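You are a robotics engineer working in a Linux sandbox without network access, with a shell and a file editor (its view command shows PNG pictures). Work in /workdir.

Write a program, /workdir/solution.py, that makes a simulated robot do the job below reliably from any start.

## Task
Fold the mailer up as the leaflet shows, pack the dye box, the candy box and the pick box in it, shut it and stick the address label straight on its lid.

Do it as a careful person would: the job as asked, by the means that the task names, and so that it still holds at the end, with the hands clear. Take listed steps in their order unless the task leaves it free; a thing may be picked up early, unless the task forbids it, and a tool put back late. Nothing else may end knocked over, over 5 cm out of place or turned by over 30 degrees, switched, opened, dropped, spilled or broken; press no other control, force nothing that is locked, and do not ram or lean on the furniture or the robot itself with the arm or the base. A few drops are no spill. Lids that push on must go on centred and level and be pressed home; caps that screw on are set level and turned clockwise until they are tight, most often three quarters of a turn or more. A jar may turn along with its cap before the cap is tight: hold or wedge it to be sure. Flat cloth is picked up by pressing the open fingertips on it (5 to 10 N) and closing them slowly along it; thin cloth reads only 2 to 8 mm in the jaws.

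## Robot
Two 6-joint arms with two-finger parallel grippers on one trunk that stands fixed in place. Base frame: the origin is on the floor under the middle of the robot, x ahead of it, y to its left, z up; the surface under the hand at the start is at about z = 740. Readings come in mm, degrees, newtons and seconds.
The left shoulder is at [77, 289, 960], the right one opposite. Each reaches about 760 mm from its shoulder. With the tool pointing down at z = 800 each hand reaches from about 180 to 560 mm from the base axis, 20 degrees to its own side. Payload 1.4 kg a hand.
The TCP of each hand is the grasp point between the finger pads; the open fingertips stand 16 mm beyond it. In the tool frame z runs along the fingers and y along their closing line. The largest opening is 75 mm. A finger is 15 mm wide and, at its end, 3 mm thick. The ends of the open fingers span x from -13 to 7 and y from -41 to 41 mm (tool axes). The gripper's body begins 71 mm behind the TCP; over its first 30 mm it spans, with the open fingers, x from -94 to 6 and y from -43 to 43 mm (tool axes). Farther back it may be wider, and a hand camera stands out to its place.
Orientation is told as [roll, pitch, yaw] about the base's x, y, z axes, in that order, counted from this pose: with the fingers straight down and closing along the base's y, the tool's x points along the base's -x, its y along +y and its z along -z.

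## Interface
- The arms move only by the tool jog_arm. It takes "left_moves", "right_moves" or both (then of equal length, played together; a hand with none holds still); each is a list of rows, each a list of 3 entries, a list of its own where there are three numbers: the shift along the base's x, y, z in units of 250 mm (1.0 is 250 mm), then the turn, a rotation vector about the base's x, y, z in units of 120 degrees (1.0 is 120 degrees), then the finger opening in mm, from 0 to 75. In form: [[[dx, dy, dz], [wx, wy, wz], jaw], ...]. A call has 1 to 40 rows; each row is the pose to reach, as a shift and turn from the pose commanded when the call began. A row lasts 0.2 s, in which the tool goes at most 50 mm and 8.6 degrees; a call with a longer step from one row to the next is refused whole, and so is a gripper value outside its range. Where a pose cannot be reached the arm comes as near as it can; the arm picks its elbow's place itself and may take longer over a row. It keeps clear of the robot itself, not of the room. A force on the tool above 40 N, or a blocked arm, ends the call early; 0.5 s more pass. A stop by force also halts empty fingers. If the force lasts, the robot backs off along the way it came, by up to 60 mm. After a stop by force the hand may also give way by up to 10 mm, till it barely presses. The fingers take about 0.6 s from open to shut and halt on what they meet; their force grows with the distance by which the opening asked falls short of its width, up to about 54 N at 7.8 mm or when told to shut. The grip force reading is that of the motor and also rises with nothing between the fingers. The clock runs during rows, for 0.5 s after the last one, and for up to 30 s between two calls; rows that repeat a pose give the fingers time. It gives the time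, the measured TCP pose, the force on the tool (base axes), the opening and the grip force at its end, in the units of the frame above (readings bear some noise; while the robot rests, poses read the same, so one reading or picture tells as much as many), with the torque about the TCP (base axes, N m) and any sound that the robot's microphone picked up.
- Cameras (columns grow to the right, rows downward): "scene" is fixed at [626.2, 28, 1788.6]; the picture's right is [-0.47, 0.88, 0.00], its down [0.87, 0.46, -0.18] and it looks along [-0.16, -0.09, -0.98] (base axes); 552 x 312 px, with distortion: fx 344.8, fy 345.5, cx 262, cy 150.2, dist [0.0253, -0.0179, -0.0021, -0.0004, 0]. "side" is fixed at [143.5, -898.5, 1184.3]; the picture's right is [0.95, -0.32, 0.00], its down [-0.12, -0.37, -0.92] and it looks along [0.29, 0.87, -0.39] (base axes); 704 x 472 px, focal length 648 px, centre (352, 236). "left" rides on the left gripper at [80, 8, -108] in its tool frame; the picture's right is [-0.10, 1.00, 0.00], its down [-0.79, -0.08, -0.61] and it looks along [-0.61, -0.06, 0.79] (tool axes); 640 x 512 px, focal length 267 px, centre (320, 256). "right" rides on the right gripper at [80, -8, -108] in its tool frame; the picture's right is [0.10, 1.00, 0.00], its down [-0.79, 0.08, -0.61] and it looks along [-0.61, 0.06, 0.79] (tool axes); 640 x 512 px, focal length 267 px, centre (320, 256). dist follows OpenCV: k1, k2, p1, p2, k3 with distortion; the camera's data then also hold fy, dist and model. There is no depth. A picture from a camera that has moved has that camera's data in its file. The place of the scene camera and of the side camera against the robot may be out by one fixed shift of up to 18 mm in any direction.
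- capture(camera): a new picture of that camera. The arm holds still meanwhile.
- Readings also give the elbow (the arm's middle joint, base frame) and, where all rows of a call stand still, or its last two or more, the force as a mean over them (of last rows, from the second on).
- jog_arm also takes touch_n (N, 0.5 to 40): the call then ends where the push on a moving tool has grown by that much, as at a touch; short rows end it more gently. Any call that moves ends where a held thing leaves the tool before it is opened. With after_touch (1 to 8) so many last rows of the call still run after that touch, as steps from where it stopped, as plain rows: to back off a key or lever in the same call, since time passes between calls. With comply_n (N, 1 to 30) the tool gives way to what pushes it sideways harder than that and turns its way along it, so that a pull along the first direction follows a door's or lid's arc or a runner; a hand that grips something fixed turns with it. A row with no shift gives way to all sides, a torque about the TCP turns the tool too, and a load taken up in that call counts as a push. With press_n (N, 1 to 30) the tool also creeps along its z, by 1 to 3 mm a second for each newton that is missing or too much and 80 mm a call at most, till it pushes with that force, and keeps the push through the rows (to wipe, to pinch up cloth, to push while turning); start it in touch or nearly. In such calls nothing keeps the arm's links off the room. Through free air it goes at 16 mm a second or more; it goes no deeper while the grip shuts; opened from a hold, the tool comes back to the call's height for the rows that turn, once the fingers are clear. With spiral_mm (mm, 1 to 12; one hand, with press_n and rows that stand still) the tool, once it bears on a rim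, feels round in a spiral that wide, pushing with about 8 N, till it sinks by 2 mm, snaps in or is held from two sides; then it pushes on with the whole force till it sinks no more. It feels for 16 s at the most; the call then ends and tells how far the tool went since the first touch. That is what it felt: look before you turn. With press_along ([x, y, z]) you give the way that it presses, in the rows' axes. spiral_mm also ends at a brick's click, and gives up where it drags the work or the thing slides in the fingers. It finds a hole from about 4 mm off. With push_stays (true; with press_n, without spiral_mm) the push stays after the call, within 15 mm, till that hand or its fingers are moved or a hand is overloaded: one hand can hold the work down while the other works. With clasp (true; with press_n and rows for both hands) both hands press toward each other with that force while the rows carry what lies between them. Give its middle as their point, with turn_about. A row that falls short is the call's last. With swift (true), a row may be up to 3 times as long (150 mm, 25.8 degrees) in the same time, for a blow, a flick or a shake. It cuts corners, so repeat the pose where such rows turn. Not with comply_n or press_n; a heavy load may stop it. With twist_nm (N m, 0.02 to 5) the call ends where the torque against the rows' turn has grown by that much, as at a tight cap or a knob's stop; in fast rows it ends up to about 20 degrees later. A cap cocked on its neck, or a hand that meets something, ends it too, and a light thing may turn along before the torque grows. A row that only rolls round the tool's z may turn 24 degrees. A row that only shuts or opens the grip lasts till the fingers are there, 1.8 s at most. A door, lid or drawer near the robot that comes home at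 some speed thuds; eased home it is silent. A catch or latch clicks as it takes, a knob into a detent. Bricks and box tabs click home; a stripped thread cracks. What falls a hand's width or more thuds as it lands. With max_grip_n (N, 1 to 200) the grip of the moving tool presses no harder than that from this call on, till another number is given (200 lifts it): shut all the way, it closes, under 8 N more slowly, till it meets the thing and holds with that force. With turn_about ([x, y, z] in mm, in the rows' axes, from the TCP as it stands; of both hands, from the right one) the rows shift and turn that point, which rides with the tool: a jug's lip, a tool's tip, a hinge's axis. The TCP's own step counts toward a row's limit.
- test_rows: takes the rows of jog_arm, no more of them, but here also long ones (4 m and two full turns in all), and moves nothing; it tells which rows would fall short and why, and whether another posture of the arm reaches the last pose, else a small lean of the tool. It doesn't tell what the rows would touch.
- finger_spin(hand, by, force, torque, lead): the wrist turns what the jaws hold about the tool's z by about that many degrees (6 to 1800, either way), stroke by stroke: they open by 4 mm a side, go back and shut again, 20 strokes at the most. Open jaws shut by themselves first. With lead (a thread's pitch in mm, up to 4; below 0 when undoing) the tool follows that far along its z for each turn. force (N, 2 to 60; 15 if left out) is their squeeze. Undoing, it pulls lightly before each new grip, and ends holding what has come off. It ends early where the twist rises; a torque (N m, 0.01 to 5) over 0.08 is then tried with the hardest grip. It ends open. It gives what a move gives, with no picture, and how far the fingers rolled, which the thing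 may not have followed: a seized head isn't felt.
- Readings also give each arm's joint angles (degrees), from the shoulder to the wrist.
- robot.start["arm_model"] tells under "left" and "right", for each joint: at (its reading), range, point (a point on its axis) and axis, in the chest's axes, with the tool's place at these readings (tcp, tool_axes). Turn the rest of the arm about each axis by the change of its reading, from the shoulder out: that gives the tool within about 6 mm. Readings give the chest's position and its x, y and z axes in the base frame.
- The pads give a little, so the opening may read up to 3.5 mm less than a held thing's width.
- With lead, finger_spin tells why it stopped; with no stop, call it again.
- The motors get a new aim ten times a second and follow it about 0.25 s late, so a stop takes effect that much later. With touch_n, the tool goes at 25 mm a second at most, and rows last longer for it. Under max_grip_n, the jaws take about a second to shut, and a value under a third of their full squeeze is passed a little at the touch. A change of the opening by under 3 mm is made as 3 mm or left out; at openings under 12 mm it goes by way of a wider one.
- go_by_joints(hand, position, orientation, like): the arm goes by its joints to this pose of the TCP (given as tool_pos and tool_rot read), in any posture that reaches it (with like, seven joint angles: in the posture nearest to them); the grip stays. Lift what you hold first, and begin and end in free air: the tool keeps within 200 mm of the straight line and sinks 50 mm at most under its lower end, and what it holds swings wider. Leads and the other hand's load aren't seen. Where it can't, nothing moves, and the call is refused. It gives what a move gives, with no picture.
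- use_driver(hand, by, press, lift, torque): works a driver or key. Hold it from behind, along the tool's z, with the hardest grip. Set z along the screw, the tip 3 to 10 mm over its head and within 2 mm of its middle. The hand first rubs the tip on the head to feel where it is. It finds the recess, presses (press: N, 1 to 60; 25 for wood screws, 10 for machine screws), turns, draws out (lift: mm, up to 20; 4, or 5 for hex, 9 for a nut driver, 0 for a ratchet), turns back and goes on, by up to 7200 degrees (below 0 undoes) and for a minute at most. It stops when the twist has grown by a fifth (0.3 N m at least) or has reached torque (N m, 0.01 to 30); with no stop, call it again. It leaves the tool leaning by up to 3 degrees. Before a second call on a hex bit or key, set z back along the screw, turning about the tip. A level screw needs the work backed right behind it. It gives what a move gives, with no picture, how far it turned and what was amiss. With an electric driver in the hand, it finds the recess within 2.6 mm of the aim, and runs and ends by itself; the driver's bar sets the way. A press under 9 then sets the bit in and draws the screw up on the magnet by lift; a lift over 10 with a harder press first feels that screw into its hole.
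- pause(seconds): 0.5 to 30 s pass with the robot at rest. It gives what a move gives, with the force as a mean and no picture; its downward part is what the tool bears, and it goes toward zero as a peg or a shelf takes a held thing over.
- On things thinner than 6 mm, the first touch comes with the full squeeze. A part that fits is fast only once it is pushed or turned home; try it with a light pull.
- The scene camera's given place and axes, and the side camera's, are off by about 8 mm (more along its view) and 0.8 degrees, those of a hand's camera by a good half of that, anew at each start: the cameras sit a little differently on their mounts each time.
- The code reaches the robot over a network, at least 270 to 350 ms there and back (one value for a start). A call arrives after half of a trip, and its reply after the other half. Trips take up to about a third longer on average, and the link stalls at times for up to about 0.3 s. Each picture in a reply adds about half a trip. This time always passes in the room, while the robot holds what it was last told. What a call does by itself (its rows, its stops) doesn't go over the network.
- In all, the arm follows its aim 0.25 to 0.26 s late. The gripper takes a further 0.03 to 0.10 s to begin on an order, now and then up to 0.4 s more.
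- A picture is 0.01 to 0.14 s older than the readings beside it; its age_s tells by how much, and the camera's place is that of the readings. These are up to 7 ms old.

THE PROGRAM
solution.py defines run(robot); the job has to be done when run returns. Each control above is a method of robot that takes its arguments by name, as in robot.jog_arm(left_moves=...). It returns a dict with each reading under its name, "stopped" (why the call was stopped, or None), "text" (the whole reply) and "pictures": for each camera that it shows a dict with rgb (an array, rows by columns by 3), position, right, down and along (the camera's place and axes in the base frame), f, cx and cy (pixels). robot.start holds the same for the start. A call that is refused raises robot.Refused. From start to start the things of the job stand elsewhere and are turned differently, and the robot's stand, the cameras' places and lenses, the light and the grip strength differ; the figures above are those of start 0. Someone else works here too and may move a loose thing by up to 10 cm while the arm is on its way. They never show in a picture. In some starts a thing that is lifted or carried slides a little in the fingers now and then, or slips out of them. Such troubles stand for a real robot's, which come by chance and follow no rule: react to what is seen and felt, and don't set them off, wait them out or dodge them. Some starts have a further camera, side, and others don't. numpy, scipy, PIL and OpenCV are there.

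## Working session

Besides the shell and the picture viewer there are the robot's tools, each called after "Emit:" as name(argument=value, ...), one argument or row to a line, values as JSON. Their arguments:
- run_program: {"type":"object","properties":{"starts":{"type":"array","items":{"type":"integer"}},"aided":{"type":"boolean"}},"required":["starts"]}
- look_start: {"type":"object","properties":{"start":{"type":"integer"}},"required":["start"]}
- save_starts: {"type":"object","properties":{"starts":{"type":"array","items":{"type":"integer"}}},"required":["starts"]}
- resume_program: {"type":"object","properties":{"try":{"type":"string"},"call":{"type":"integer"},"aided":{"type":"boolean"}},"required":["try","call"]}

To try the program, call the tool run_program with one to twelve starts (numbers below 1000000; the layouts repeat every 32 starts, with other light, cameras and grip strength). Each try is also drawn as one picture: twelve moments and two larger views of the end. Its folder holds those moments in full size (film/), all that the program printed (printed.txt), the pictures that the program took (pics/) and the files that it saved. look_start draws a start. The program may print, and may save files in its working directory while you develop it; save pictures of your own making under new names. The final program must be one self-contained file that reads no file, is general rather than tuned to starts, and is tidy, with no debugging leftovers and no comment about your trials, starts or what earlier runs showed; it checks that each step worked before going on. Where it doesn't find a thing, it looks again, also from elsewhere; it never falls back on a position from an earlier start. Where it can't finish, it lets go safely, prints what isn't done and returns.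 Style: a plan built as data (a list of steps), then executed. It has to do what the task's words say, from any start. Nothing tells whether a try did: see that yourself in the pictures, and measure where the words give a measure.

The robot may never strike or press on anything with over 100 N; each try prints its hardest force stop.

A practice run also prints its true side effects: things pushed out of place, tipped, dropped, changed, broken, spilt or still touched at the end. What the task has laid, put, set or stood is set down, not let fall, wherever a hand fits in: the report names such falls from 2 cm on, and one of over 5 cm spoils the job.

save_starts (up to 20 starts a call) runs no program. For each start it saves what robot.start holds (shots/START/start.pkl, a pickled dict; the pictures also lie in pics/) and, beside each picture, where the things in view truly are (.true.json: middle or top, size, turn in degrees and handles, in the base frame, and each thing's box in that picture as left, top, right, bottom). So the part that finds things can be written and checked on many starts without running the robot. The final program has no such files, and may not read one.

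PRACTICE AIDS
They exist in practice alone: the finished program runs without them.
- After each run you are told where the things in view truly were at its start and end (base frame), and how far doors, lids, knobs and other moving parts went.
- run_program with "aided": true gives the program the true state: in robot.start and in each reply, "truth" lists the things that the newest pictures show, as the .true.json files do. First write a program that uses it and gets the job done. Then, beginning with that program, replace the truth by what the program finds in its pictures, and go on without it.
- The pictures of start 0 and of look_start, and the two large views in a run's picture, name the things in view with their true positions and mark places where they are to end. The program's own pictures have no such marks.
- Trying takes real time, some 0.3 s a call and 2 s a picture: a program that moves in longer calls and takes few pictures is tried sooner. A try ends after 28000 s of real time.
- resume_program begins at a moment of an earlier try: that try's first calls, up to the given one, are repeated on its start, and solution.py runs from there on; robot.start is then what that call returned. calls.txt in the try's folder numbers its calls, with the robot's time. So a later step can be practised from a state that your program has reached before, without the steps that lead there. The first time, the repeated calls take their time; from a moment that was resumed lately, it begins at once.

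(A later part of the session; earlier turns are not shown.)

```bash
cd /workdir; cat src/c_mailer.py src/d_view.py
```

```text
# ---------------------------------------------------------------- the mailer

HALF = 1.4      # half the card's thickness; the hinges lie this high


def mirrored(outline):
    return [(-u, v) for u, v in outline[::-1]]


def both_halves(outline):
    return outline + mirrored(outline)


class Panel:
    """A piece of the blank, as it lies flat: its hinge, its outline and points along that outline."""

    def __init__(self, parent, hinge, axis, outline):
        self.parent, self.hinge, self.axis = parent, vec(*hinge, HALF), vec(*axis, 0)
        self.outline = vec(*[(u, v, HALF) for u, v in outline])
        points, tangents = [], []
        for start, end in zip(self.outline, np.roll(self.outline, -1, axis=0)):
            length = np.linalg.norm(end - start)
            count = max(1, int(length / 5))
            points += [start + (end - start) * (i + 0.5) / count for i in range(count)]
            tangents += [(end - start) / length] * count
        self.points, self.tangents = np.array(points), np.array(tangents)

    def contains(self, points):
        (u0, v0, _), (u1, v1, _) = self.outline.T, np.roll(self.outline, -1, axis=0).T
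        u, v = points[:, :1], points[:, 1:2]
        return (((v0 > v) != (v1 > v)) & (u < u0 + (u1 - u0) * (v - v0) / (v1 - v0 + 1e-9))).sum(axis=1) % 2 == 1


def cut_blank():
    ear = [(100, 61.5), (149.5, 61.5), (153.5, 65.5), (153.5, 110.5), (129, 124), (100, 126.5)]
    wing = [(92.5, 131.5), (104.6, 133.6), (114.7, 138.6), (124.8, 146.1), (134.9, 156.2), (152.8, 180.8),
            (152.8, 214.5), (92.5, 236.3)]
    panels = {
        "base": Panel(None, (0, 0), (1, 0), both_halves([(103.3, -59), (103.3, 59)])),
        "front wall": Panel("base", (0, -59), (-1, 0),
                            both_halves([(3, -118.6), (7.3, -121.2), (10.3, -128.5), (100, -128.5), (100, -59)])),
        "back wall": Panel("base", (0, 59), (1, 0), both_halves([(100, 59), (100, 129.2)])),
        "lid": Panel("back wall", (0, 129.2), (1, 0), both_halves([(92.5, 129.2), (92.5, 243.6)])),
        "tuck flap": Panel("lid", (0, 243.6), (1, 0),
                           both_halves([(88.7, 243.6), (88.7, 287), (86, 296), (79, 303.5), (70, 306.6)])),
    }
    for side, sign in (("right", 1), ("left", -1)):
        for name, parent, hinge, outline in (
                ("outer wall", "base", 103.3, [(103.3, -59.2), (173.3, -59.2), (173.3, 59.2), (103.3, 59.2)]),
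                ("wall top", side + " outer wall", 173.3, [(173.3, -56), (180.1, -55.7), (180.1, 55.7), (173.3, 56)]),
                ("inner wall", side + " wall top", 180.1, [(180.1, -55.7), (247.3, -53), (247.3, 53), (180.1, 55.7)]),
                ("back ear", "back wall", 100, ear),
                ("front ear", "front wall", 100, [(u, -v) for u, v in ear[::-1]]),
                ("lid wing", "lid", 92.5, wing)):
            outline = outline if sign > 0 else mirrored(outline)
            panels[f"{side} {name}"] = Panel(parent, (sign * hinge, 0), (0, -sign), outline)
    return panels


PANELS = cut_blank()


class Mailer(Frame):
    """The mailer: the place of its base's middle and the angle of each crease (0 flat, 90 folded)."""

    def __init__(self, x=0.0, y=0.0, yaw=-90.0):
        super().__init__(x, y, yaw)
        self.angles = dict.fromkeys(PANELS, 0.0)

    def changed(self, place=None, **angles):
        other = Mailer(*(place if place is not None else (self.x, self.y, self.yaw)))
        other.angles = {**self.angles, **angles}
        return other

    def poses(self):
        """Turn and shift of each panel, from the flat blank to the base frame."""
        poses = {"base": (self.axes, self.origin)}
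        for name, panel in PANELS.items():
            if panel.parent:
                turn, shift = poses[panel.parent]
                folded = turn @ rotation(panel.axis * self.angles[name])
                poses[name] = folded, shift + (turn - folded) @ panel.hinge
        return poses

    def polygons(self):
        return [PANELS[name].outline @ turn.T + shift for name, (turn, shift) in self.poses().items()]

    def surface(self):
        """Points on the edges and the faces of the panels."""
        return dense([(polygon - polygon.mean(axis=0)) * size + polygon.mean(axis=0) for polygon in self.polygons() for size in (1, 0.4)], 40)

    def first_hit(self, eye, points):
        """Where the rays from the eye first meet card: 1 is at the points, infinite is nowhere."""
        first = np.full(len(points), np.inf)
        for name, (turn, shift) in self.poses().items():
            start, rays = (eye - shift) @ turn, (points - eye) @ turn
            share = (HALF - start[2]) / (rays[:, 2] + 1e-9)
            hit = (share > 0) & (share < first) & PANELS[name].contains(start + share[:, None] * rays)
            first[hit] = share[hit]
        return first

    def rim(self, eye, names):
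        """Points on the panels' outlines, on the face that the eye sees, and the way out across the line of sight.

        Returns each point's panel, its place on the flat blank, its place in the room and that way.
        """
        poses, parts = self.poses(), []
        for name in names:
            panel, (turn, shift) = PANELS[name], poses[name]
            face = np.sign((eye - shift) @ turn[:, 2] - HALF)
            flat = panel.points + (0, 0, HALF * face)
            placed = flat @ turn.T + shift
            out = np.cross(panel.tangents @ turn.T, eye - placed) * face
            parts.append((np.full(len(flat), name), flat, placed, out / np.linalg.norm(out, axis=1, keepdims=True)))
        return [np.concatenate(column) for column in zip(*parts)]


def with_children(names):
    """The panels that move with these creases."""
    found = []
    for name, panel in PANELS.items():
        if name in names or panel.parent in found:
            found.append(name)
    return found


# ---------------------------------------------------------------- pictures

def sample(image, pixels, fill=0.0):
    grid = np.asarray(pixels, np.float32).reshape(len(pixels), -1, 2)
    if not grid.size:
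        return np.zeros(pixels.shape[:-1])
    return cv2.remap(image, grid, None, cv2.INTER_LINEAR, borderValue=fill).reshape(pixels.shape[:-1])


class View:
    """A picture, the pose of its camera and what its pixels look like."""

    def __init__(self, picture):
        self.position = vec(*picture["position"])
        self.axes = vec(picture["right"], picture["down"], picture["along"]).T
        self.focal, self.centre = vec(picture["f"], picture.get("fy", picture["f"])), vec(picture["cx"], picture["cy"])
        self.rgb = picture["rgb"]
        if "dist" in picture:
            lens = vec((self.focal[0], 0, self.centre[0]), (0, self.focal[1], self.centre[1]), (0, 0, 1))
            self.rgb = cv2.undistort(self.rgb, lens, vec(*picture["dist"]))
        red, green, blue = cv2.split(cv2.GaussianBlur(self.rgb.astype(np.float32), (0, 0), 0.7) + 3)
        self.light, self.red, self.blue = green, np.log(red / green), np.log(blue / green)
        self.redness, self.shade = red - 1.7 * green, np.log(green + 8)
        self.card = ((self.red > 0.53) & ((self.blue > np.minimum(-0.6, 0.25 - 1.3 * self.red)) | (green < 32)) & (red > 22)).astype(np.float32)
        self.open = np.ones_like(self.card)

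    def moved(self, change):
        """The same picture with its camera shifted (first three values) and turned (last three)."""
        other = copy.copy(self)
        other.position, other.axes = self.position + change[:3], rotation(change[3:]) @ self.axes
        return other

    def project(self, points):
        local = (points - self.position) @ self.axes
        return local[..., :2] / np.maximum(local[..., 2:], 1) * self.focal + self.centre

    def outline(self, polygon):
        """A polygon in the picture, cut off close before the lens."""
        depth = (polygon - self.position) @ self.axes[:, 2] - 20
        if depth.min() > 0:
            return self.project(polygon)
        kept = []
        for a, b, da, db in zip(polygon, np.roll(polygon, -1, axis=0), depth, np.roll(depth, -1)):
            if da > 0:
                kept.append(a)
            if da * db < 0:
                kept.append(a + (b - a) * da / (da - db))
        return self.project(np.reshape(kept, (-1, 3)))

    def mask(self, polygons):
        mask = np.zeros(self.card.shape, np.uint8)
        for polygon in polygons:
            pixels = self.outline(polygon)
            if len(pixels):
                cv2.fillPoly(mask, [(pixels * 8).astype(np.int32)], 1, shift=3)
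        return mask

    def cover(self, polygons, worth):
        """The sum of the worth of the pixels that the polygons cover."""
        mask = self.mask(polygons)
        return cv2.mean(worth, mask)[0] * cv2.countNonZero(mask)

    def hide(self, solids, margin):
        """Leaves out the pixels that these convex solids hide."""
        mask = np.zeros(self.card.shape, np.uint8)
        for solid in solids:
            points = ((solid[:, None] + solid[None]) / 2).reshape(-1, 3)
            points = points[(points - self.position) @ self.axes[:, 2] > 20]
            if len(points) > 2:
                cv2.fillConvexPoly(mask, cv2.convexHull(self.project(points).astype(np.int32)), 1)
        self.open[cv2.dilate(mask, np.ones((2 * margin + 1,) * 2, np.uint8)) > 0] = 0

    def card_worth(self):
        return (2 * self.card - 1) * self.open

    def find_rim(self, mailer, names, reach):
        """Matches the outline of the panels against the background with the card's edge in the picture.

        Returns each match's panel, its place on the flat blank, the pixel found and the normal there.
        """
        panels, flat, placed, out = mailer.rim(self.position, names)
        free = np.isinf(mailer.first_hit(self.position, np.vstack([placed + out * 1.5, placed + out * 5])))
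        keep = free.reshape(2, -1).all(axis=0) & ((placed - self.position) @ self.axes[:, 2] > 40)
        panels, flat, pixels = panels[keep], flat[keep], self.project(placed[keep])
        normals = self.project(placed[keep] + out[keep]) - pixels
        normals /= np.linalg.norm(normals, axis=1, keepdims=True)
        steps = np.arange(-reach - 3, reach + 3.1, 0.5)
        line = pixels[:, None] + normals[:, None] * steps[:, None]
        redness, card, seen = sample(self.redness, line), sample(self.card, line), sample(self.open, line)
        fall = redness[:, :-2] - redness[:, 2:]
        before, here, after = fall[:, 4:-6], fall[:, 5:-5], fall[:, 6:-4]
        edge = (here >= before) & (here > after) & (here > 6) & (card[:, :-12] > 0.9) & (card[:, 12:] < 0.1)
        edge &= (seen[:, :-12] > 0.9) & (seen[:, 12:] > 0.9)
        offsets = steps[6:-6] + (before - after) / np.minimum(before + after - 2 * here, -1e-6) / 4
        nearest = np.where(edge, np.abs(offsets), np.inf).argmin(axis=1)
        rows = np.flatnonzero(edge.any(axis=1))
        found = pixels[rows] + normals[rows] * offsets[rows, nearest[rows], None]
        self.sought = int(sample(self.open, pixels).sum())
        return panels[rows], flat[rows], found, normals[rows]


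def fit(views, mailer, spread, place_spread=None, creases=(), names=tuple(PANELS), reaches=(8, 4, 2.5)):
    """Fits the cameras, the mailer's place and some of its creases to the card's edges in the pictures.

    spread and place_spread tell how far the cameras and the place may be off. Returns the views,
    the mailer, the information matrix and how many edge points fit.
    """
    sigma = np.concatenate([np.tile(spread, len(views)), place_spread or (1e-3,) * 3, [4.0] * len(creases)])
    change, first = np.zeros(len(sigma)), 6 * len(views)

    def state(change):
        angles = {name: mailer.angles[name] + step for name, step in zip(creases, change[first + 3:])}
        model = mailer.changed(vec(mailer.x, mailer.y, mailer.yaw) + change[first:first + 3], **angles)
        return [view.moved(change[6 * i:6 * i + 6]) for i, view in enumerate(views)], model

    def misfit(change):
        moved, model = state(change)
        poses, errors = model.poses(), []
        for view, (groups, flat, found, normals) in zip(moved, matches):
            placed = np.zeros_like(flat)
            for name, rows in groups.items():
                placed[rows] = flat[rows] @ poses[name][0].T + poses[name][1]
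            errors.append(((view.project(placed) - found) * normals).sum(axis=1))
        return np.concatenate(errors)

    for reach in reaches:
        moved, model = state(change)
        matches = [view.find_rim(model, names, reach) for view in moved]
        matches = [({name: panels == name for name in set(panels)}, *rest) for panels, *rest in matches]
        errors, scale = misfit(change), max(0.7, reach / 4)
        slopes = np.array([(misfit(change + step) - errors) / 0.01 for step in np.eye(len(change)) * 0.01]).T
        for _ in range(4):
            weights = 0.25 / (scale ** 2 + errors ** 2)
            information = slopes.T @ (slopes * weights[:, None])
            change -= np.linalg.solve(information + np.diag(sigma ** -2), slopes.T @ (weights * errors) + change / sigma ** 2)
            errors = misfit(change)
    return *state(change), information, (int((np.abs(errors) < 1.5).sum()), sum(view.sought for view in moved))


def edge_support(view, mailer, names):
    """How well the picture bears out the outlines of these panels, also where card lies behind them."""
    panels, _, placed, out = mailer.rim(view.position, names)
    weights = np.where(np.char.endswith(panels, "wing"), 2.0, 5.0)      # edge on, a wing borrows the lid's outline
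    seen = (mailer.first_hit(view.position, placed + out * 1.5) > 0.98) & ((placed - view.position) @ view.axes[:, 2] > 40)
    pixels = view.project(placed[seen])
    normals = view.project(placed[seen] + out[seen]) - pixels
    size = np.linalg.norm(normals, axis=1, keepdims=True)
    normals /= size
    across = sample(view.shade, pixels[:, None] + normals[:, None] * vec(-3, -1, 1, 3)[:, None])
    along = sample(view.shade, pixels[:, None] + normals[:, None, ::-1] * vec((2, -2), (-2, 2)))
    step = np.abs(across[:, 2] - across[:, 1]) + np.abs(across[:, 3] - across[:, 0]) / 3 - np.abs(along[:, 0] - along[:, 1]) / 3
    step = np.maximum(step, 0) ** 2
    return float((step / (step + 0.05) - 0.35) @ (sample(view.open, pixels) * size[:, 0] * weights[seen]))


def scan_crease(views, mailer, name, low, high):
    """The angle of one crease that the pictures bear out best, with a slight lean to the one expected."""
    names, worths = with_children([name]), [view.card_worth() for view in views]

    def score(angle):
        model = mailer.changed(**{name: angle})
        polygons = model.polygons()
        support = sum(edge_support(view, model, names) + view.cover(polygons, worth) / 25 for view, worth in zip(views, worths))
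        return support - 0.1 * abs(angle - mailer.angles[name])

    best = max(np.arange(low, high + 1, 2.5), key=score)
    return max(best + np.arange(-1.5, 1.6, 0.75), key=score)


def locate(views, mailer, spans, far=False):
    """Finds the mailer's place, and the creases in spans, near where they are expected.

    Returns the mailer as seen and the share of its expected outline that the pictures show.
    """
    worths = [view.card_worth() for view in views]

    def cover(place):
        polygons = mailer.changed(place).polygons()
        return sum(view.cover(polygons, worth) for view, worth in zip(views, worths))

    place = vec(mailer.x, mailer.y, mailer.yaw)
    if far:
        place = max(place + corners(range(-120, 121, 30), range(-120, 121, 30), range(-45, 46, 15)), key=cover)
    model = mailer.changed(climb(cover, place, (8, 8, 4))[0])
    spread, still = (1, 1, 1, 0.15, 0.15, 0.15), [name for name in PANELS if name not in with_children(spans)]
    moved, model, _, _ = fit(views, model, spread, (10, 10, 4), names=still)
    for name, span in spans.items():
        model.angles[name] = scan_crease(moved, model, name, *span)
    _, model, _, (found, sought) = fit(views, model, spread, (5, 5, 2), tuple(spans), reaches=(4, 2.5))
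    return model, found / max(sought, 40)


class Chart:
    """A grid of cells on the table, in base axes, to lay pictures down on."""

    def __init__(self, x=(60, 1000), y=(-750, 650), cell=4.0):
        self.corner, self.cell = vec(x[0], y[0]), cell
        self.x, self.y = np.meshgrid(np.arange(*x, cell), np.arange(*y, cell))

    @classmethod
    def around(cls, place, radius, cell):
        return cls((place.x - radius, place.x + radius), (place.y - radius, place.y + radius), cell)

    def lay(self, view, image, height=0):
        return sample(image, view.project(np.dstack([self.x, self.y, np.full_like(self.x, TABLE + height)])))

    def index(self, points):
        return (np.asarray(points)[..., :2] - self.corner) / self.cell

    def draw(self, polygons):
        mask = np.zeros(self.x.shape, np.uint8)
        for polygon in polygons:
            cv2.fillPoly(mask, [(self.index(polygon) * 8).astype(np.int32)], 1, shift=3)
        return mask

    def merge(self, views, evidence, height=0):
        """The mean of some evidence over the pictures, with steep views counting most."""
        total, weights = 0, 1e-3
        for view in views:
            slant = np.hypot(self.x - view.position[0], self.y - view.position[1]) / (view.position[2] - TABLE - height)
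            weight = self.lay(view, view.open * np.where(view.rgb[..., 0] > 250, 0.1, 1).astype(np.float32), height)
            weight /= (1 + slant ** 2) ** 2
            total, weights = total + weight * self.lay(view, evidence(view).astype(np.float32), height), weights + weight
        return (total / weights).astype(np.float32)

    def match(self, layers, yaws):
        """The best place for a pattern, and the mean of each layer's evidence there.

        A layer is (evidence, weight, polygons, polygons to leave out).
        """
        radius = self.cell * (2 + max(np.hypot(*polygon.T[:2]).max() for layer in layers for polygon in layer[2]) // self.cell)
        stencil, pad = Chart((-radius, radius + 1), (-radius, radius + 1), self.cell), int(radius / self.cell)
        found = []
        for yaw in yaws:
            turn, means = rz(yaw).T, []
            for evidence, _, polygons, holes in layers:
                shape = stencil.draw([each @ turn for each in polygons]) > stencil.draw([each @ turn for each in holes])
                means.append(cv2.matchTemplate(np.pad(evidence, pad), (shape / shape.sum()).astype(np.float32), cv2.TM_CCORR))
            _, score, _, cell = cv2.minMaxLoc(sum(layer[1] * mean for layer, mean in zip(layers, means)))
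            found.append((score, Frame(*(self.corner + vec(*cell) * self.cell), yaw), vec(*[mean[cell[::-1]] for mean in means])))
        return max(found, key=lambda each: each[0])[1:]


def find_blank(views):
    """The flat blank, wherever it lies, and how well it fits (1 at best)."""
    chart, polygons = Chart(cell=8.0), [panel.outline for panel in PANELS.values()]
    card = chart.merge(views, lambda view: view.card)
    border = [polygon + (*(30 * polar(angle)), 0) for polygon in polygons for angle in range(0, 360, 90)]
    place, (inside, outside) = chart.match([(card, 1, polygons, []), (card, -0.6, border, polygons)], range(-180, 180, 5))
    return Mailer(place.x, place.y, place.yaw), inside - 0.6 * outside


def align(view, blank):
    """Fits a camera that may be several degrees off to the flat blank. Returns its change and that one's information."""
    worth, polygons = view.card_worth(), blank.polygons()
    rough = climb(lambda turn: view.moved(vec(0, 0, 0, *turn)).cover(polygons, worth), (0, 0, 0), (2, 2, 2), 2)[0]
    (fitted,), _, information, (count, _) = fit([view.moved(vec(0, 0, 0, *rough))], blank, (15, 15, 15, 5, 5, 5),
                                           reaches=(18, 10, 6, 4, 2.5, 2))
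    return fitted, information[:6, :6], count
```

```bash
cd /workdir; cat src/d_view2.py src/e_rig.py src/f_survey.py src/g_place.py
```

```text
# ---------------------------------------------------------------- the table, the boxes and the label

BOX_HEIGHT = 16
BOXES = {"pick box": (90, 45), "candy box": (80, 50), "dye box": (85, 52)}
LABEL, LABEL_HEIGHT = 95, 75
CLUTTER = 75        # what stands on the table is taken to be this high
TRUNK = 150.0       # the robot's own foot reaches this far ahead


def wood_colour(views, blank):
    """Red, blue and light of the table round the blank, as one camera shows them."""
    chart = Chart(cell=8.0)
    shape = chart.draw(blank.polygons())
    ring = cv2.dilate(shape, np.ones((11, 11))) > cv2.dilate(shape, np.ones((5, 5)))
    pixels = [np.dstack([chart.lay(view, image) for image in (view.red, view.blue, view.light)])
              [ring & (chart.lay(view, view.open) > 0.9)] for view in views]
    return np.median(np.vstack(pixels), axis=0)


def tints(view):
    """How much redder, bluer and lighter than the table each pixel is."""
    return view.red - view.wood[0], view.blue - view.wood[1], view.light / view.wood[2]


def bare(view):
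    """Pixels that show the table or the card."""
    red, blue, light = tints(view)
    return ((np.abs(red - 0.06) < 0.19) & (np.abs(blue + 0.02) < 0.21) & (light > 0.25)) | (view.card > 0)


def box_colour(view, name):
    red, blue, light = tints(view)
    return {"pick box": (red > 0.15) & (blue < np.minimum(-0.2, 0.5 - 1.4 * red)), "candy box": (red < -0.28) & (blue < 0.2),
            "dye box": (red > -0.2) & (blue > np.maximum(0.38, 0.25 + 0.5 * red)) & ((light > 0.3) | (red > 0.2))}[name]


def find_box(views, name, chart):
    """A box that lies on the table, known by its size, its colour and the eye printed on it: its place, or None."""
    length, width = BOXES[name]
    table = chart.merge(views, bare, BOX_HEIGHT - 4)
    other = chart.merge(views, lambda view: ~bare(view), BOX_HEIGHT - 4)
    colour = chart.merge(views, lambda view: box_colour(view, name), BOX_HEIGHT - 4)
    eye = chart.merge(views, lambda view: tints(view)[1] > 0.22, BOX_HEIGHT)
    top = [rectangle(length + 2, width + 2)]
    layers = [(other, 1, top, []), (np.minimum(2 * colour, 1), 0.6, top, []), (table, 0.8, [rectangle(length + 26, width + 26)], top),
              (np.minimum(1.5 * eye, 1), 0.5, [rectangle(20, 20) + (0.27 * length, 0, 0)], [])]
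    place, _ = chart.match(layers, range(0, 360, 6))
    place, shares = chart.match(layers, place.yaw + np.arange(-4, 5, 2))
    return place if (shares > (0.55, 0.3, 0.45, 0.35)).all() else None


def white(view, least=0.65):
    """Pixels that show the label, with its print filled in."""
    _, blue, light = tints(view)
    return cv2.morphologyEx(((blue > 0.27) & (light > least)).astype(np.uint8), cv2.MORPH_CLOSE, np.ones((7, 7)))


def sheet_layers(paper):
    sheet = [rectangle(LABEL, LABEL)]
    return [(paper, 1, sheet, []), (paper, -1, [rectangle(LABEL + 24, LABEL + 24)], sheet)]


def find_label(views, chart):
    """The label on its feeder: its place (v points from its free end to the feeder), or None."""
    dark = chart.merge(views, lambda view: (tints(view)[2] < 0.55) & ~bare(view), LABEL_HEIGHT)
    layers = sheet_layers(chart.merge(views, white, LABEL_HEIGHT))
    layers.append((dark, 0.6, [rectangle(120, 118, shift=35)], [rectangle(LABEL, LABEL)]))
    place, _ = chart.match(layers, range(-138, -41, 6))
    place, (inside, outside, feeder) = chart.match(layers, place.yaw + np.arange(-4, 4.1, 0.5))
    return place if inside - outside > 0.45 and feeder > 0.35 else None


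def find_label_over(view, mailer, height):
    """The label at some height over the mailer: its place, or None."""
    chart = Chart.around(mailer, 130, 1.5)
    paper = chart.merge([view], lambda view: white(view, 0.3), height)
    place, (inside, outside) = chart.match(sheet_layers(paper), mailer.yaw + np.arange(-42, 43, 1.5))
    return place if inside - outside > 0.45 else None


def signed_distance(mask, cell):
    return ((ndimage.distance_transform_edt(mask) - ndimage.distance_transform_edt(mask == 0)) * cell).astype(np.float32)


def box_outline(name, place, margin=0):
    return place.to_base(rectangle(BOXES[name][0] + 2 * margin, BOXES[name][1] + 2 * margin))


class Table:
    """Where the table top is and what stands on it, apart from the mailer and the boxes."""

    def __init__(self, views, blank, boxes, label):
        self.chart = chart = Chart()
        free = (chart.merge(views, bare) > 0.4) | (cv2.dilate(chart.draw(blank.polygons()), np.ones((3, 3))) > 0)
        pieces, _ = ndimage.label(ndimage.binary_opening(free, np.ones((3, 3))))
        free = pieces == np.bincount(pieces.ravel())[1:].argmax() + 1
        self.front = max(TRUNK, np.median([row[cells].min() for row, cells in zip(chart.x, free) if cells.sum() > 50]))
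        top = np.zeros(free.shape, np.uint8)
        cv2.fillConvexPoly(top, cv2.convexHull(cv2.findNonZero((free & (chart.x >= self.front)).astype(np.uint8))), 1)
        loose = chart.draw([box_outline(name, place, 15) for name, place in boxes.items()])
        covered = ndimage.binary_closing(ndimage.binary_erosion(top, iterations=3) & ~free & (loose == 0), np.ones((6, 6)))
        feeder = chart.draw([label.to_base(rectangle(LABEL, LABEL)), label.to_base(rectangle(120, 118, shift=35))])
        self.taken = ndimage.binary_opening(covered, np.ones((5, 5))) | (feeder > 0)
        self.to_things, self.to_edge = signed_distance(~self.taken, chart.cell), signed_distance(top, chart.cell)

    def clutter(self):
        """Points on top of what stands on the table."""
        points = np.dstack([self.chart.x, self.chart.y, np.full_like(self.chart.x, TABLE + CLUTTER)])
        return points[::7, ::7][self.taken[::7, ::7]]

    def clear_of(self, polygons):
        """A function that tells how far points are from these polygons."""
        distances = signed_distance(self.chart.draw(polygons) == 0, self.chart.cell)
        return lambda points: sample(distances, self.chart.index(points), 500.0) if polygons else np.full(len(points), 500.0)

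    def room(self, points):
        """How far these points are from the nearest thing that stands on the table."""
        return sample(self.to_things, self.chart.index(points), 500.0)

    def inset(self, points):
        """How far within the table's edge these points are."""
        return sample(self.to_edge, self.chart.index(points), -100.0)


# ---------------------------------------------------------------- the robot and its cameras

REST = Spot((340, 0, 200))                  # in HOME
HOME = Frame(330, 0)
CAMERA = vec(0, -80, 124)                   # from the fingertips of an unturned hand
SIGHT = vec(0, 0.24, -0.97)                 # through the middle of what the gripper leaves open


def arm_solids(hand):
    """The hand and its arm as convex sets of points."""
    position, axes, joints = hand.true_pose()
    ball = np.vstack([np.eye(3), -np.eye(3), corners((-1, 1), (-1, 1), (-1, 1)) / math.sqrt(3)])
    links = [np.vstack([joints[i] + ball * radius, joints[i + 1] + ball * radius]) for i, radius in ((1, 65), (2, 55), (3, 50))]
    return [part @ axes.T + position for part in gripper_parts(hand.opening)], links


def find_fingertips(views):
    """The pixels of the two open fingertips: the dark wedges that stay the same in all of a hand's pictures."""
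    brightest = np.max([view.rgb[190:270, 200:440, 0] for view in views], axis=0).astype(np.float32)
    fine = cv2.resize(brightest, None, fx=4, fy=4, interpolation=cv2.INTER_CUBIC)
    dark = fine < (np.percentile(fine, 3) + np.median(fine[:40])) / 2
    tips = []
    for first in (0, 480):
        blobs, _ = ndimage.label(dark[:, first:first + 480])
        rows, columns = np.nonzero(blobs == np.bincount(blobs[-1], minlength=2)[1:].argmax() + 1)
        if len(rows) < 2000 or rows.min() == 0:
            return None
        tips.append((first + columns[rows < rows.min() + 6].mean(), rows.min()))
    return (vec(*tips) - 1.5) / 4 + (200, 190)


def looking_at(target, turn, distance):
    """The spot from which the hand's camera has the target in plain view."""
    return Spot(vec(*target) - turn @ (SIGHT * distance + CAMERA), turn)


class Rig:
    """The robot: its two hands, its latest readings and its cameras."""

    def __init__(self, robot, mailer):
        self.robot, self.last, self.mailer, self.clutter = robot, robot.start, mailer, np.zeros((0, 3))
        self.left, self.right = self.hands = Hand(self, "left", mailer), Hand(self, "right", mailer)

    def obstacles(self, hand):
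        """Points on what a hand may run into: the mailer, the other hand, what stands on the table and the robot's foot."""
        gripper, links = arm_solids(hand.other)
        return np.vstack([self.mailer.surface(), *gripper, dense(gripper[-3:], 40), links[-1], self.clutter, FOOT])

    def call(self, control, **arguments):
        try:
            reply = getattr(self.robot, control)(**arguments)
        except self.robot.Refused as refusal:
            raise Trouble(f"{control} was refused: {refusal}") from refusal
        self.last = reply if "left_tool_pos" in reply else self.last
        return reply

    def shoot(self, hand=None):
        """A picture from a hand's camera or the scene camera, with the robot itself left out."""
        name = hand.name if hand else "scene"
        view = View(self.call("capture", camera=name)["pictures"][name])
        if hand:
            view.side, view.wood, view.angles, view.given = hand.side, hand.wood, hand.angles(), copy.copy(view)
            view.position, view.axes = hand.calibration.camera_pose(view)
        for each in self.hands:
            gripper, links = arm_solids(each)
            if each is hand:
                view.hide(gripper[:-1], 14)
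            else:
                view.hide(gripper + links, 10)
        return view

    def calibrate(self, views, blank):
        """Finds how the arms truly stand, and the blank's place, from the hands' pictures of the flat blank."""
        shots = {1: [], -1: []}
        for view in views:
            fitted, information, count = align(view, blank)
            if count > 90:
                covariance = 1.6 * np.linalg.inv(information + 1e-4 * np.eye(6)) + np.diag([0.6] * 3 + [0.08] * 3) ** 2
                shots[view.side].append((view, fitted, np.linalg.cholesky(np.linalg.inv(covariance)).T))
        if min(map(len, shots.values())) < 4:
            raise Trouble("the hands' cameras do not see enough of the blank")
        tips = {side: find_fingertips([view for view in views if view.side == side]) for side in shots}

        def misfit(values):
            errors, turn = [], rz(values[38])
            for side, own in zip(shots, values[:36].reshape(2, 18)):
                arm = Calibration(side, Calibration.USUAL + own * Calibration.SPREAD)
                if tips[side] is not None:
                    errors.append((arm.fingertip_pixels(shots[side][0][0]) - tips[side]).ravel() / 0.6)
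                for view, fitted, weight in shots[side]:
                    position, axes = arm.camera_pose(view)
                    position = blank.origin + turn.T @ (position - blank.origin - vec(*values[36:38], 0))
                    errors.append(weight @ np.r_[position - fitted.position, rotation_vector(turn.T @ axes @ fitted.axes.T)])
            return np.concatenate(errors)

        values, prior = np.zeros(39), np.diag([1.0] * 36 + [0.0] * 3)
        for scale in (100, 6, 2, 2):
            errors = misfit(values)
            slopes = np.array([(misfit(values + step) - errors) / 0.01 for step in np.eye(39) * 0.01]).T
            weighted = slopes.T / np.sqrt(1 + (errors / scale) ** 2)
            values -= np.linalg.solve(weighted @ slopes + prior, weighted @ errors + prior @ values)
        for hand, own in zip(self.hands, values[:36].reshape(2, 18)):
            hand.calibration = Calibration(hand.side, Calibration.USUAL + own * Calibration.SPREAD)
            for view in views:
                if view.side == hand.side:
                    view.position, view.axes = hand.calibration.camera_pose(view)
        blank.put(Frame(blank.x + values[36], blank.y + values[37], blank.yaw + values[38]))


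# ---------------------------------------------------------------- the job's state, and looking

TOUR = ((-30, 10, 15, 310), (0, 0, 30, 290), (0, 0, 0, 240), (0, 30, 0, 290), (45, 15, 5, 350), (60, 0, 25, 300),
        (90, 0, 0, 240), (90, 45, 0, 290), (125, 22, 12, 320))      # yaw, lean out, lean back, distance
OVERVIEWS = (((300, 240, 0), 28), ((330, -20, 0), 0))               # target in HOME, lean back
ABOVE = Spot((60, 30, 150), rx(8))
OVER_FRONT = Spot((140, 5, 170), ry(20) @ rz(90))
BEFORE = Spot((60, -110, 170), rx(30))
BESIDE = Spot((175, 10, 255), ry(52) @ rz(90))
INTO = Spot((10, -58, 150), ry(10) @ rz(90))


def facing(hand, place):
    """A frame at a place whose v axis points away from the hand's shoulder."""
    return Frame(place.x, place.y, math.degrees(math.atan2(place.y - 300 * hand.side, place.x - 60)) - 90)


class Job:
    """The robot and all that it knows of the table."""

    def __init__(self, robot):
        self.mailer = Mailer()
        self.rig = Rig(robot, self.mailer)
        self.boxes, self.packed, self.label, self.table = {}, [], None, None

    def picture(self, hand, spot, frame=None):
        """A picture from a spot, or from a safer one near it."""
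        obstacles = self.rig.obstacles(hand)
        with hand.working_in(frame or self.mailer):
            shift = min(corners((0, 30, 60), (0, -30, 30, 60), (0, -20, 30)),
                        key=lambda shift: hand.risk(hand.pose(spot.shifted(*shift)), spot.jaw, obstacles) + np.abs(shift).sum() / 2)
            hand.travel(spot.shifted(*shift), rest=2)
        return self.rig.shoot(hand)

    def picture_of(self, hand, place, height, distance):
        """A picture of something on the table, from as steeply above as the hand gets."""
        frame = Frame(place.x, place.y, np.clip(facing(hand, place).yaw, -130, -50))
        spot = max((looking_at((0, 0, height), rx(back), distance).opened(75) for back in (-10, 0, 12, 24, 36, 48)),
                   key=lambda spot: min(hand.leeway([spot], frame), 12) + spot.turn[2, 2])
        return self.picture(hand, spot, frame)

    def look(self, hand, spot, spans=None, frame=None):
        """Finds the mailer's place anew, and the angles of the creases in spans (least and most for each)."""
        views = [self.picture(hand, spot, frame)]
        for attempt in range(3):
            seen, share = locate(views, self.mailer, spans or {}, far=attempt > 0)
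            if share > 0.4:
                self.mailer.put(seen)
                self.mailer.angles = seen.angles
                return
            if attempt:
                views = [self.picture(hand, spot.shifted(30, -20, 60), frame)]
        raise Trouble("the mailer is not to be found")

    def angle(self, crease):
        return self.mailer.angles[crease]


def rest(hand, jaw=None):
    """Takes the hand up and out to its own side."""
    with hand.working_in(HOME):
        spot = REST.opened(hand.jaw if jaw is None else jaw)
        if np.linalg.norm(hand.spot().tip - spot.tip) > 15 or spot.jaw != hand.jaw:
            hand.travel(spot)


def survey(job):
    """Finds the blank, calibrates the arms on it from all round, and finds the other things."""
    rig, views = job.rig, []
    for hand in rig.hands:
        rest(hand, 75)
        views += [job.picture(hand, looking_at(target, rx(back), 370).opened(75), HOME) for target, back in OVERVIEWS]
        rest(hand)
    middle = find_blank(views + [rig.shoot()])[0].to_base((0, 50, 0))
    centre = Frame(np.clip(middle[0], 370, 470), np.clip(middle[1], -120, 60))
    for hand in rig.hands:
        spots = [looking_at((50, 0, 0), rx(back) @ ry(out) @ rz(yaw), distance).opened(75) for yaw, out, back, distance in TOUR]
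        views += [job.picture(hand, spot, centre) for spot in spots if hand.leeway([spot], centre) > 1]
        rest(hand)
    blank, score = find_blank(views)
    if score < 0.5:
        raise Trouble("the blank is not to be found")
    rig.calibrate(views, blank)
    job.mailer.put(blank)
    for hand in rig.hands:
        own = [view for view in views if view.side == hand.side]
        hand.wood = wood_colour(own, blank)
        for view in own:
            view.wood = hand.wood
    chart = Chart((TRUNK - 20, 850), (blank.y - 480, blank.y + 480))
    job.boxes, job.label = {name: find_box(views, name, chart) for name in BOXES}, find_label(views, chart)
    if job.label is None or None in job.boxes.values():
        raise Trouble("the boxes and the label are not all to be found")
    job.table = Table(views, blank, job.boxes, job.label)
    rig.clutter = job.table.clutter()


# ---------------------------------------------------------------- choosing places

LOCAL = Frame(0, 0, 0)
SLAB = vec(174, TABLE + 120)    # the arms keep off the robot's foot up to this edge: x and z


def clearance(beside, above):
    """The least distance from a block, of points that are so far beside it and above it; negative within it."""
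    return (np.hypot(np.maximum(beside, 0), np.maximum(above, 0)) + np.minimum(np.maximum(beside, above), 0)).min()


class Demand:
    """What some work asks of a place: that the hands reach its spots, and room for them and for what they work on."""

    def __init__(self, job, spots, body, foot, avoid=None, obstacles=None):
        self.table, self.body, self.obstacles = job.table, body, obstacles
        self.avoid = avoid or job.table.clear_of([box_outline(*box) for box in job.boxes.items()])
        self.poses = [(hand.side, *hand.pose(spot, LOCAL)) for hand, spot in spots]
        hands = np.vstack([np.vstack(gripper_parts(spot.jaw)) @ axes.T + position - LOCAL.origin
                           for (_, spot), (_, position, axes) in zip(spots, self.poses)])
        self.hands = hands[hands[:, 2] < max(150, hands[:, 2].min() + 1)]
        self.low = np.vstack([points[points[:, 2] < BOX_HEIGHT + 20] for points in (body, hands)])
        self.foot = np.vstack([foot, hands[hands[:, 2] < 6]])

    def margins(self, place):
        """How much there is to spare, in degrees of the joints' ranges or in units of 4 mm."""
        axes, shift, table = place.axes, vec(place.x, place.y, 0), self.table
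        reach = min(leeway(side, axes @ position + shift, axes @ turn) for side, position, turn in self.poses)
        body, hands, low, foot = map(place.to_base, (self.body, self.hands, self.low, self.foot))
        lengths = (clearance(table.room(hands), self.hands[:, 2] - CLUTTER), table.room(body).min() + 8,
                   clearance(self.avoid(low), self.low[:, 2] - BOX_HEIGHT) + 8, table.inset(foot).min() + 8,
                   table.inset(body).min() + 110, clearance(*(hands[:, ::2] - SLAB).T))
        if self.obstacles is not None:
            lengths += (min(gap(self.obstacles, side, axes @ position + shift, axes @ turn, 70) for side, position, turn in self.poses),)
        return np.r_[reach, vec(*lengths) / 4]

    def cost(self, place):
        margins = self.margins(place)
        return float((np.maximum(0, 8 - margins) ** 2 + 40 * np.maximum(0, 2 - margins)).sum())


def mailer_demand(job, spots, mailer=None, avoid=None):
    body = dense((mailer or job.mailer).changed((0, 0, 0)).polygons()) - LOCAL.origin
    return Demand(job, spots, body[body[:, 2] < CLUTTER + 10], rectangle(200, 90, shift=14), avoid)


def best_station(job, demand, near):
    """The best place for the mailer, facing the robot and not needlessly far from a given one."""
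    def score(values):
        place = Frame(*values)
        return -demand.cost(place) - (place.distance(near) / 60) ** 2 - ((place.yaw + 90) / 8) ** 2

    grid = corners(job.table.front + np.arange(50, 300, 25), range(-150, 151, 30), range(-126, -53, 12))
    return Frame(*climb(score, max(grid, key=score), (12, 15, 6))[0])


def blend(keys, step=15):
    """Places along a way through these (x, y, yaw), about so many mm or a third as many degrees apart."""
    legs = [np.linspace(a, b, 2 + int(np.abs((b - a) * (1, 1, 3)).max() / step))[1:] for a, b in zip(keys, keys[1:])]
    return np.vstack(legs)


def route(job, goal):
    """A way for the flat blank to a place, turning about its middle where there is most room."""
    middle, mailer = vec(0, 63, 0), job.mailer
    outline = (dense([panel.outline for panel in PANELS.values()], 25) - middle) @ (1, 1j, 0)
    start, end = mailer.to_base(middle)[:2], goal.to_base(middle)[:2]
    short = wrap(goal.yaw - mailer.yaw)

    def cost(way):
        points = (way[:, :2] @ (1, 1j))[:, None] + np.exp(1j * np.radians(way[:, 2:])) * outline
        points = np.dstack([points.real, points.imag])
        tight = np.maximum(0, 25 - job.table.room(points).min(axis=1))
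        overhang = np.maximum(0, -20 - job.table.inset(points).min(axis=1))
        return tight.max() ** 2 + (tight ** 2).sum() / 20 + overhang.max() ** 2 / 100 + 3 * len(way)

    vias = [(start + end) / 2, *(end + corners(range(-120, 41, 20), range(-150, 151, 30)))]
    ways = [blend([vec(*start, mailer.yaw), vec(*via, mailer.yaw + share * turn),
                   vec(*via, mailer.yaw + (1 - share) * turn), vec(*end, mailer.yaw + turn)])
            for turn in (short, short - math.copysign(360, short)) if abs(turn) < 230 for via in vias for share in (0, 0.25, 0.5)]
    return [Frame(*(way[:2] - (rz(way[2]) @ middle)[:2]), wrap(way[2])) for way in min(ways, key=cost)]


def carry(job, hand, spot, way):
    """Takes the mailer along a way by the hold that the hand has on it."""
    if way:
        goals = [hand.command(spot.shifted(z=3), place) for place in [job.mailer] + way]
        job.mailer.put(way[-1])
        hand.follow(goals + [hand.command(spot)], speed=80, spin=25, rest=1)


def way_to_station(job, spots):
    """The way to a better place for the work at these spots; empty if the present one will do."""
    demand, mailer = mailer_demand(job, spots), job.mailer
    goal = best_station(job, demand, mailer)
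    if demand.cost(mailer) < demand.cost(goal) + 6:
        return []
    return [Frame(*values) for values in blend([vec(mailer.x, mailer.y, mailer.yaw), vec(goal.x, goal.y, goal.yaw)], 30)]
```

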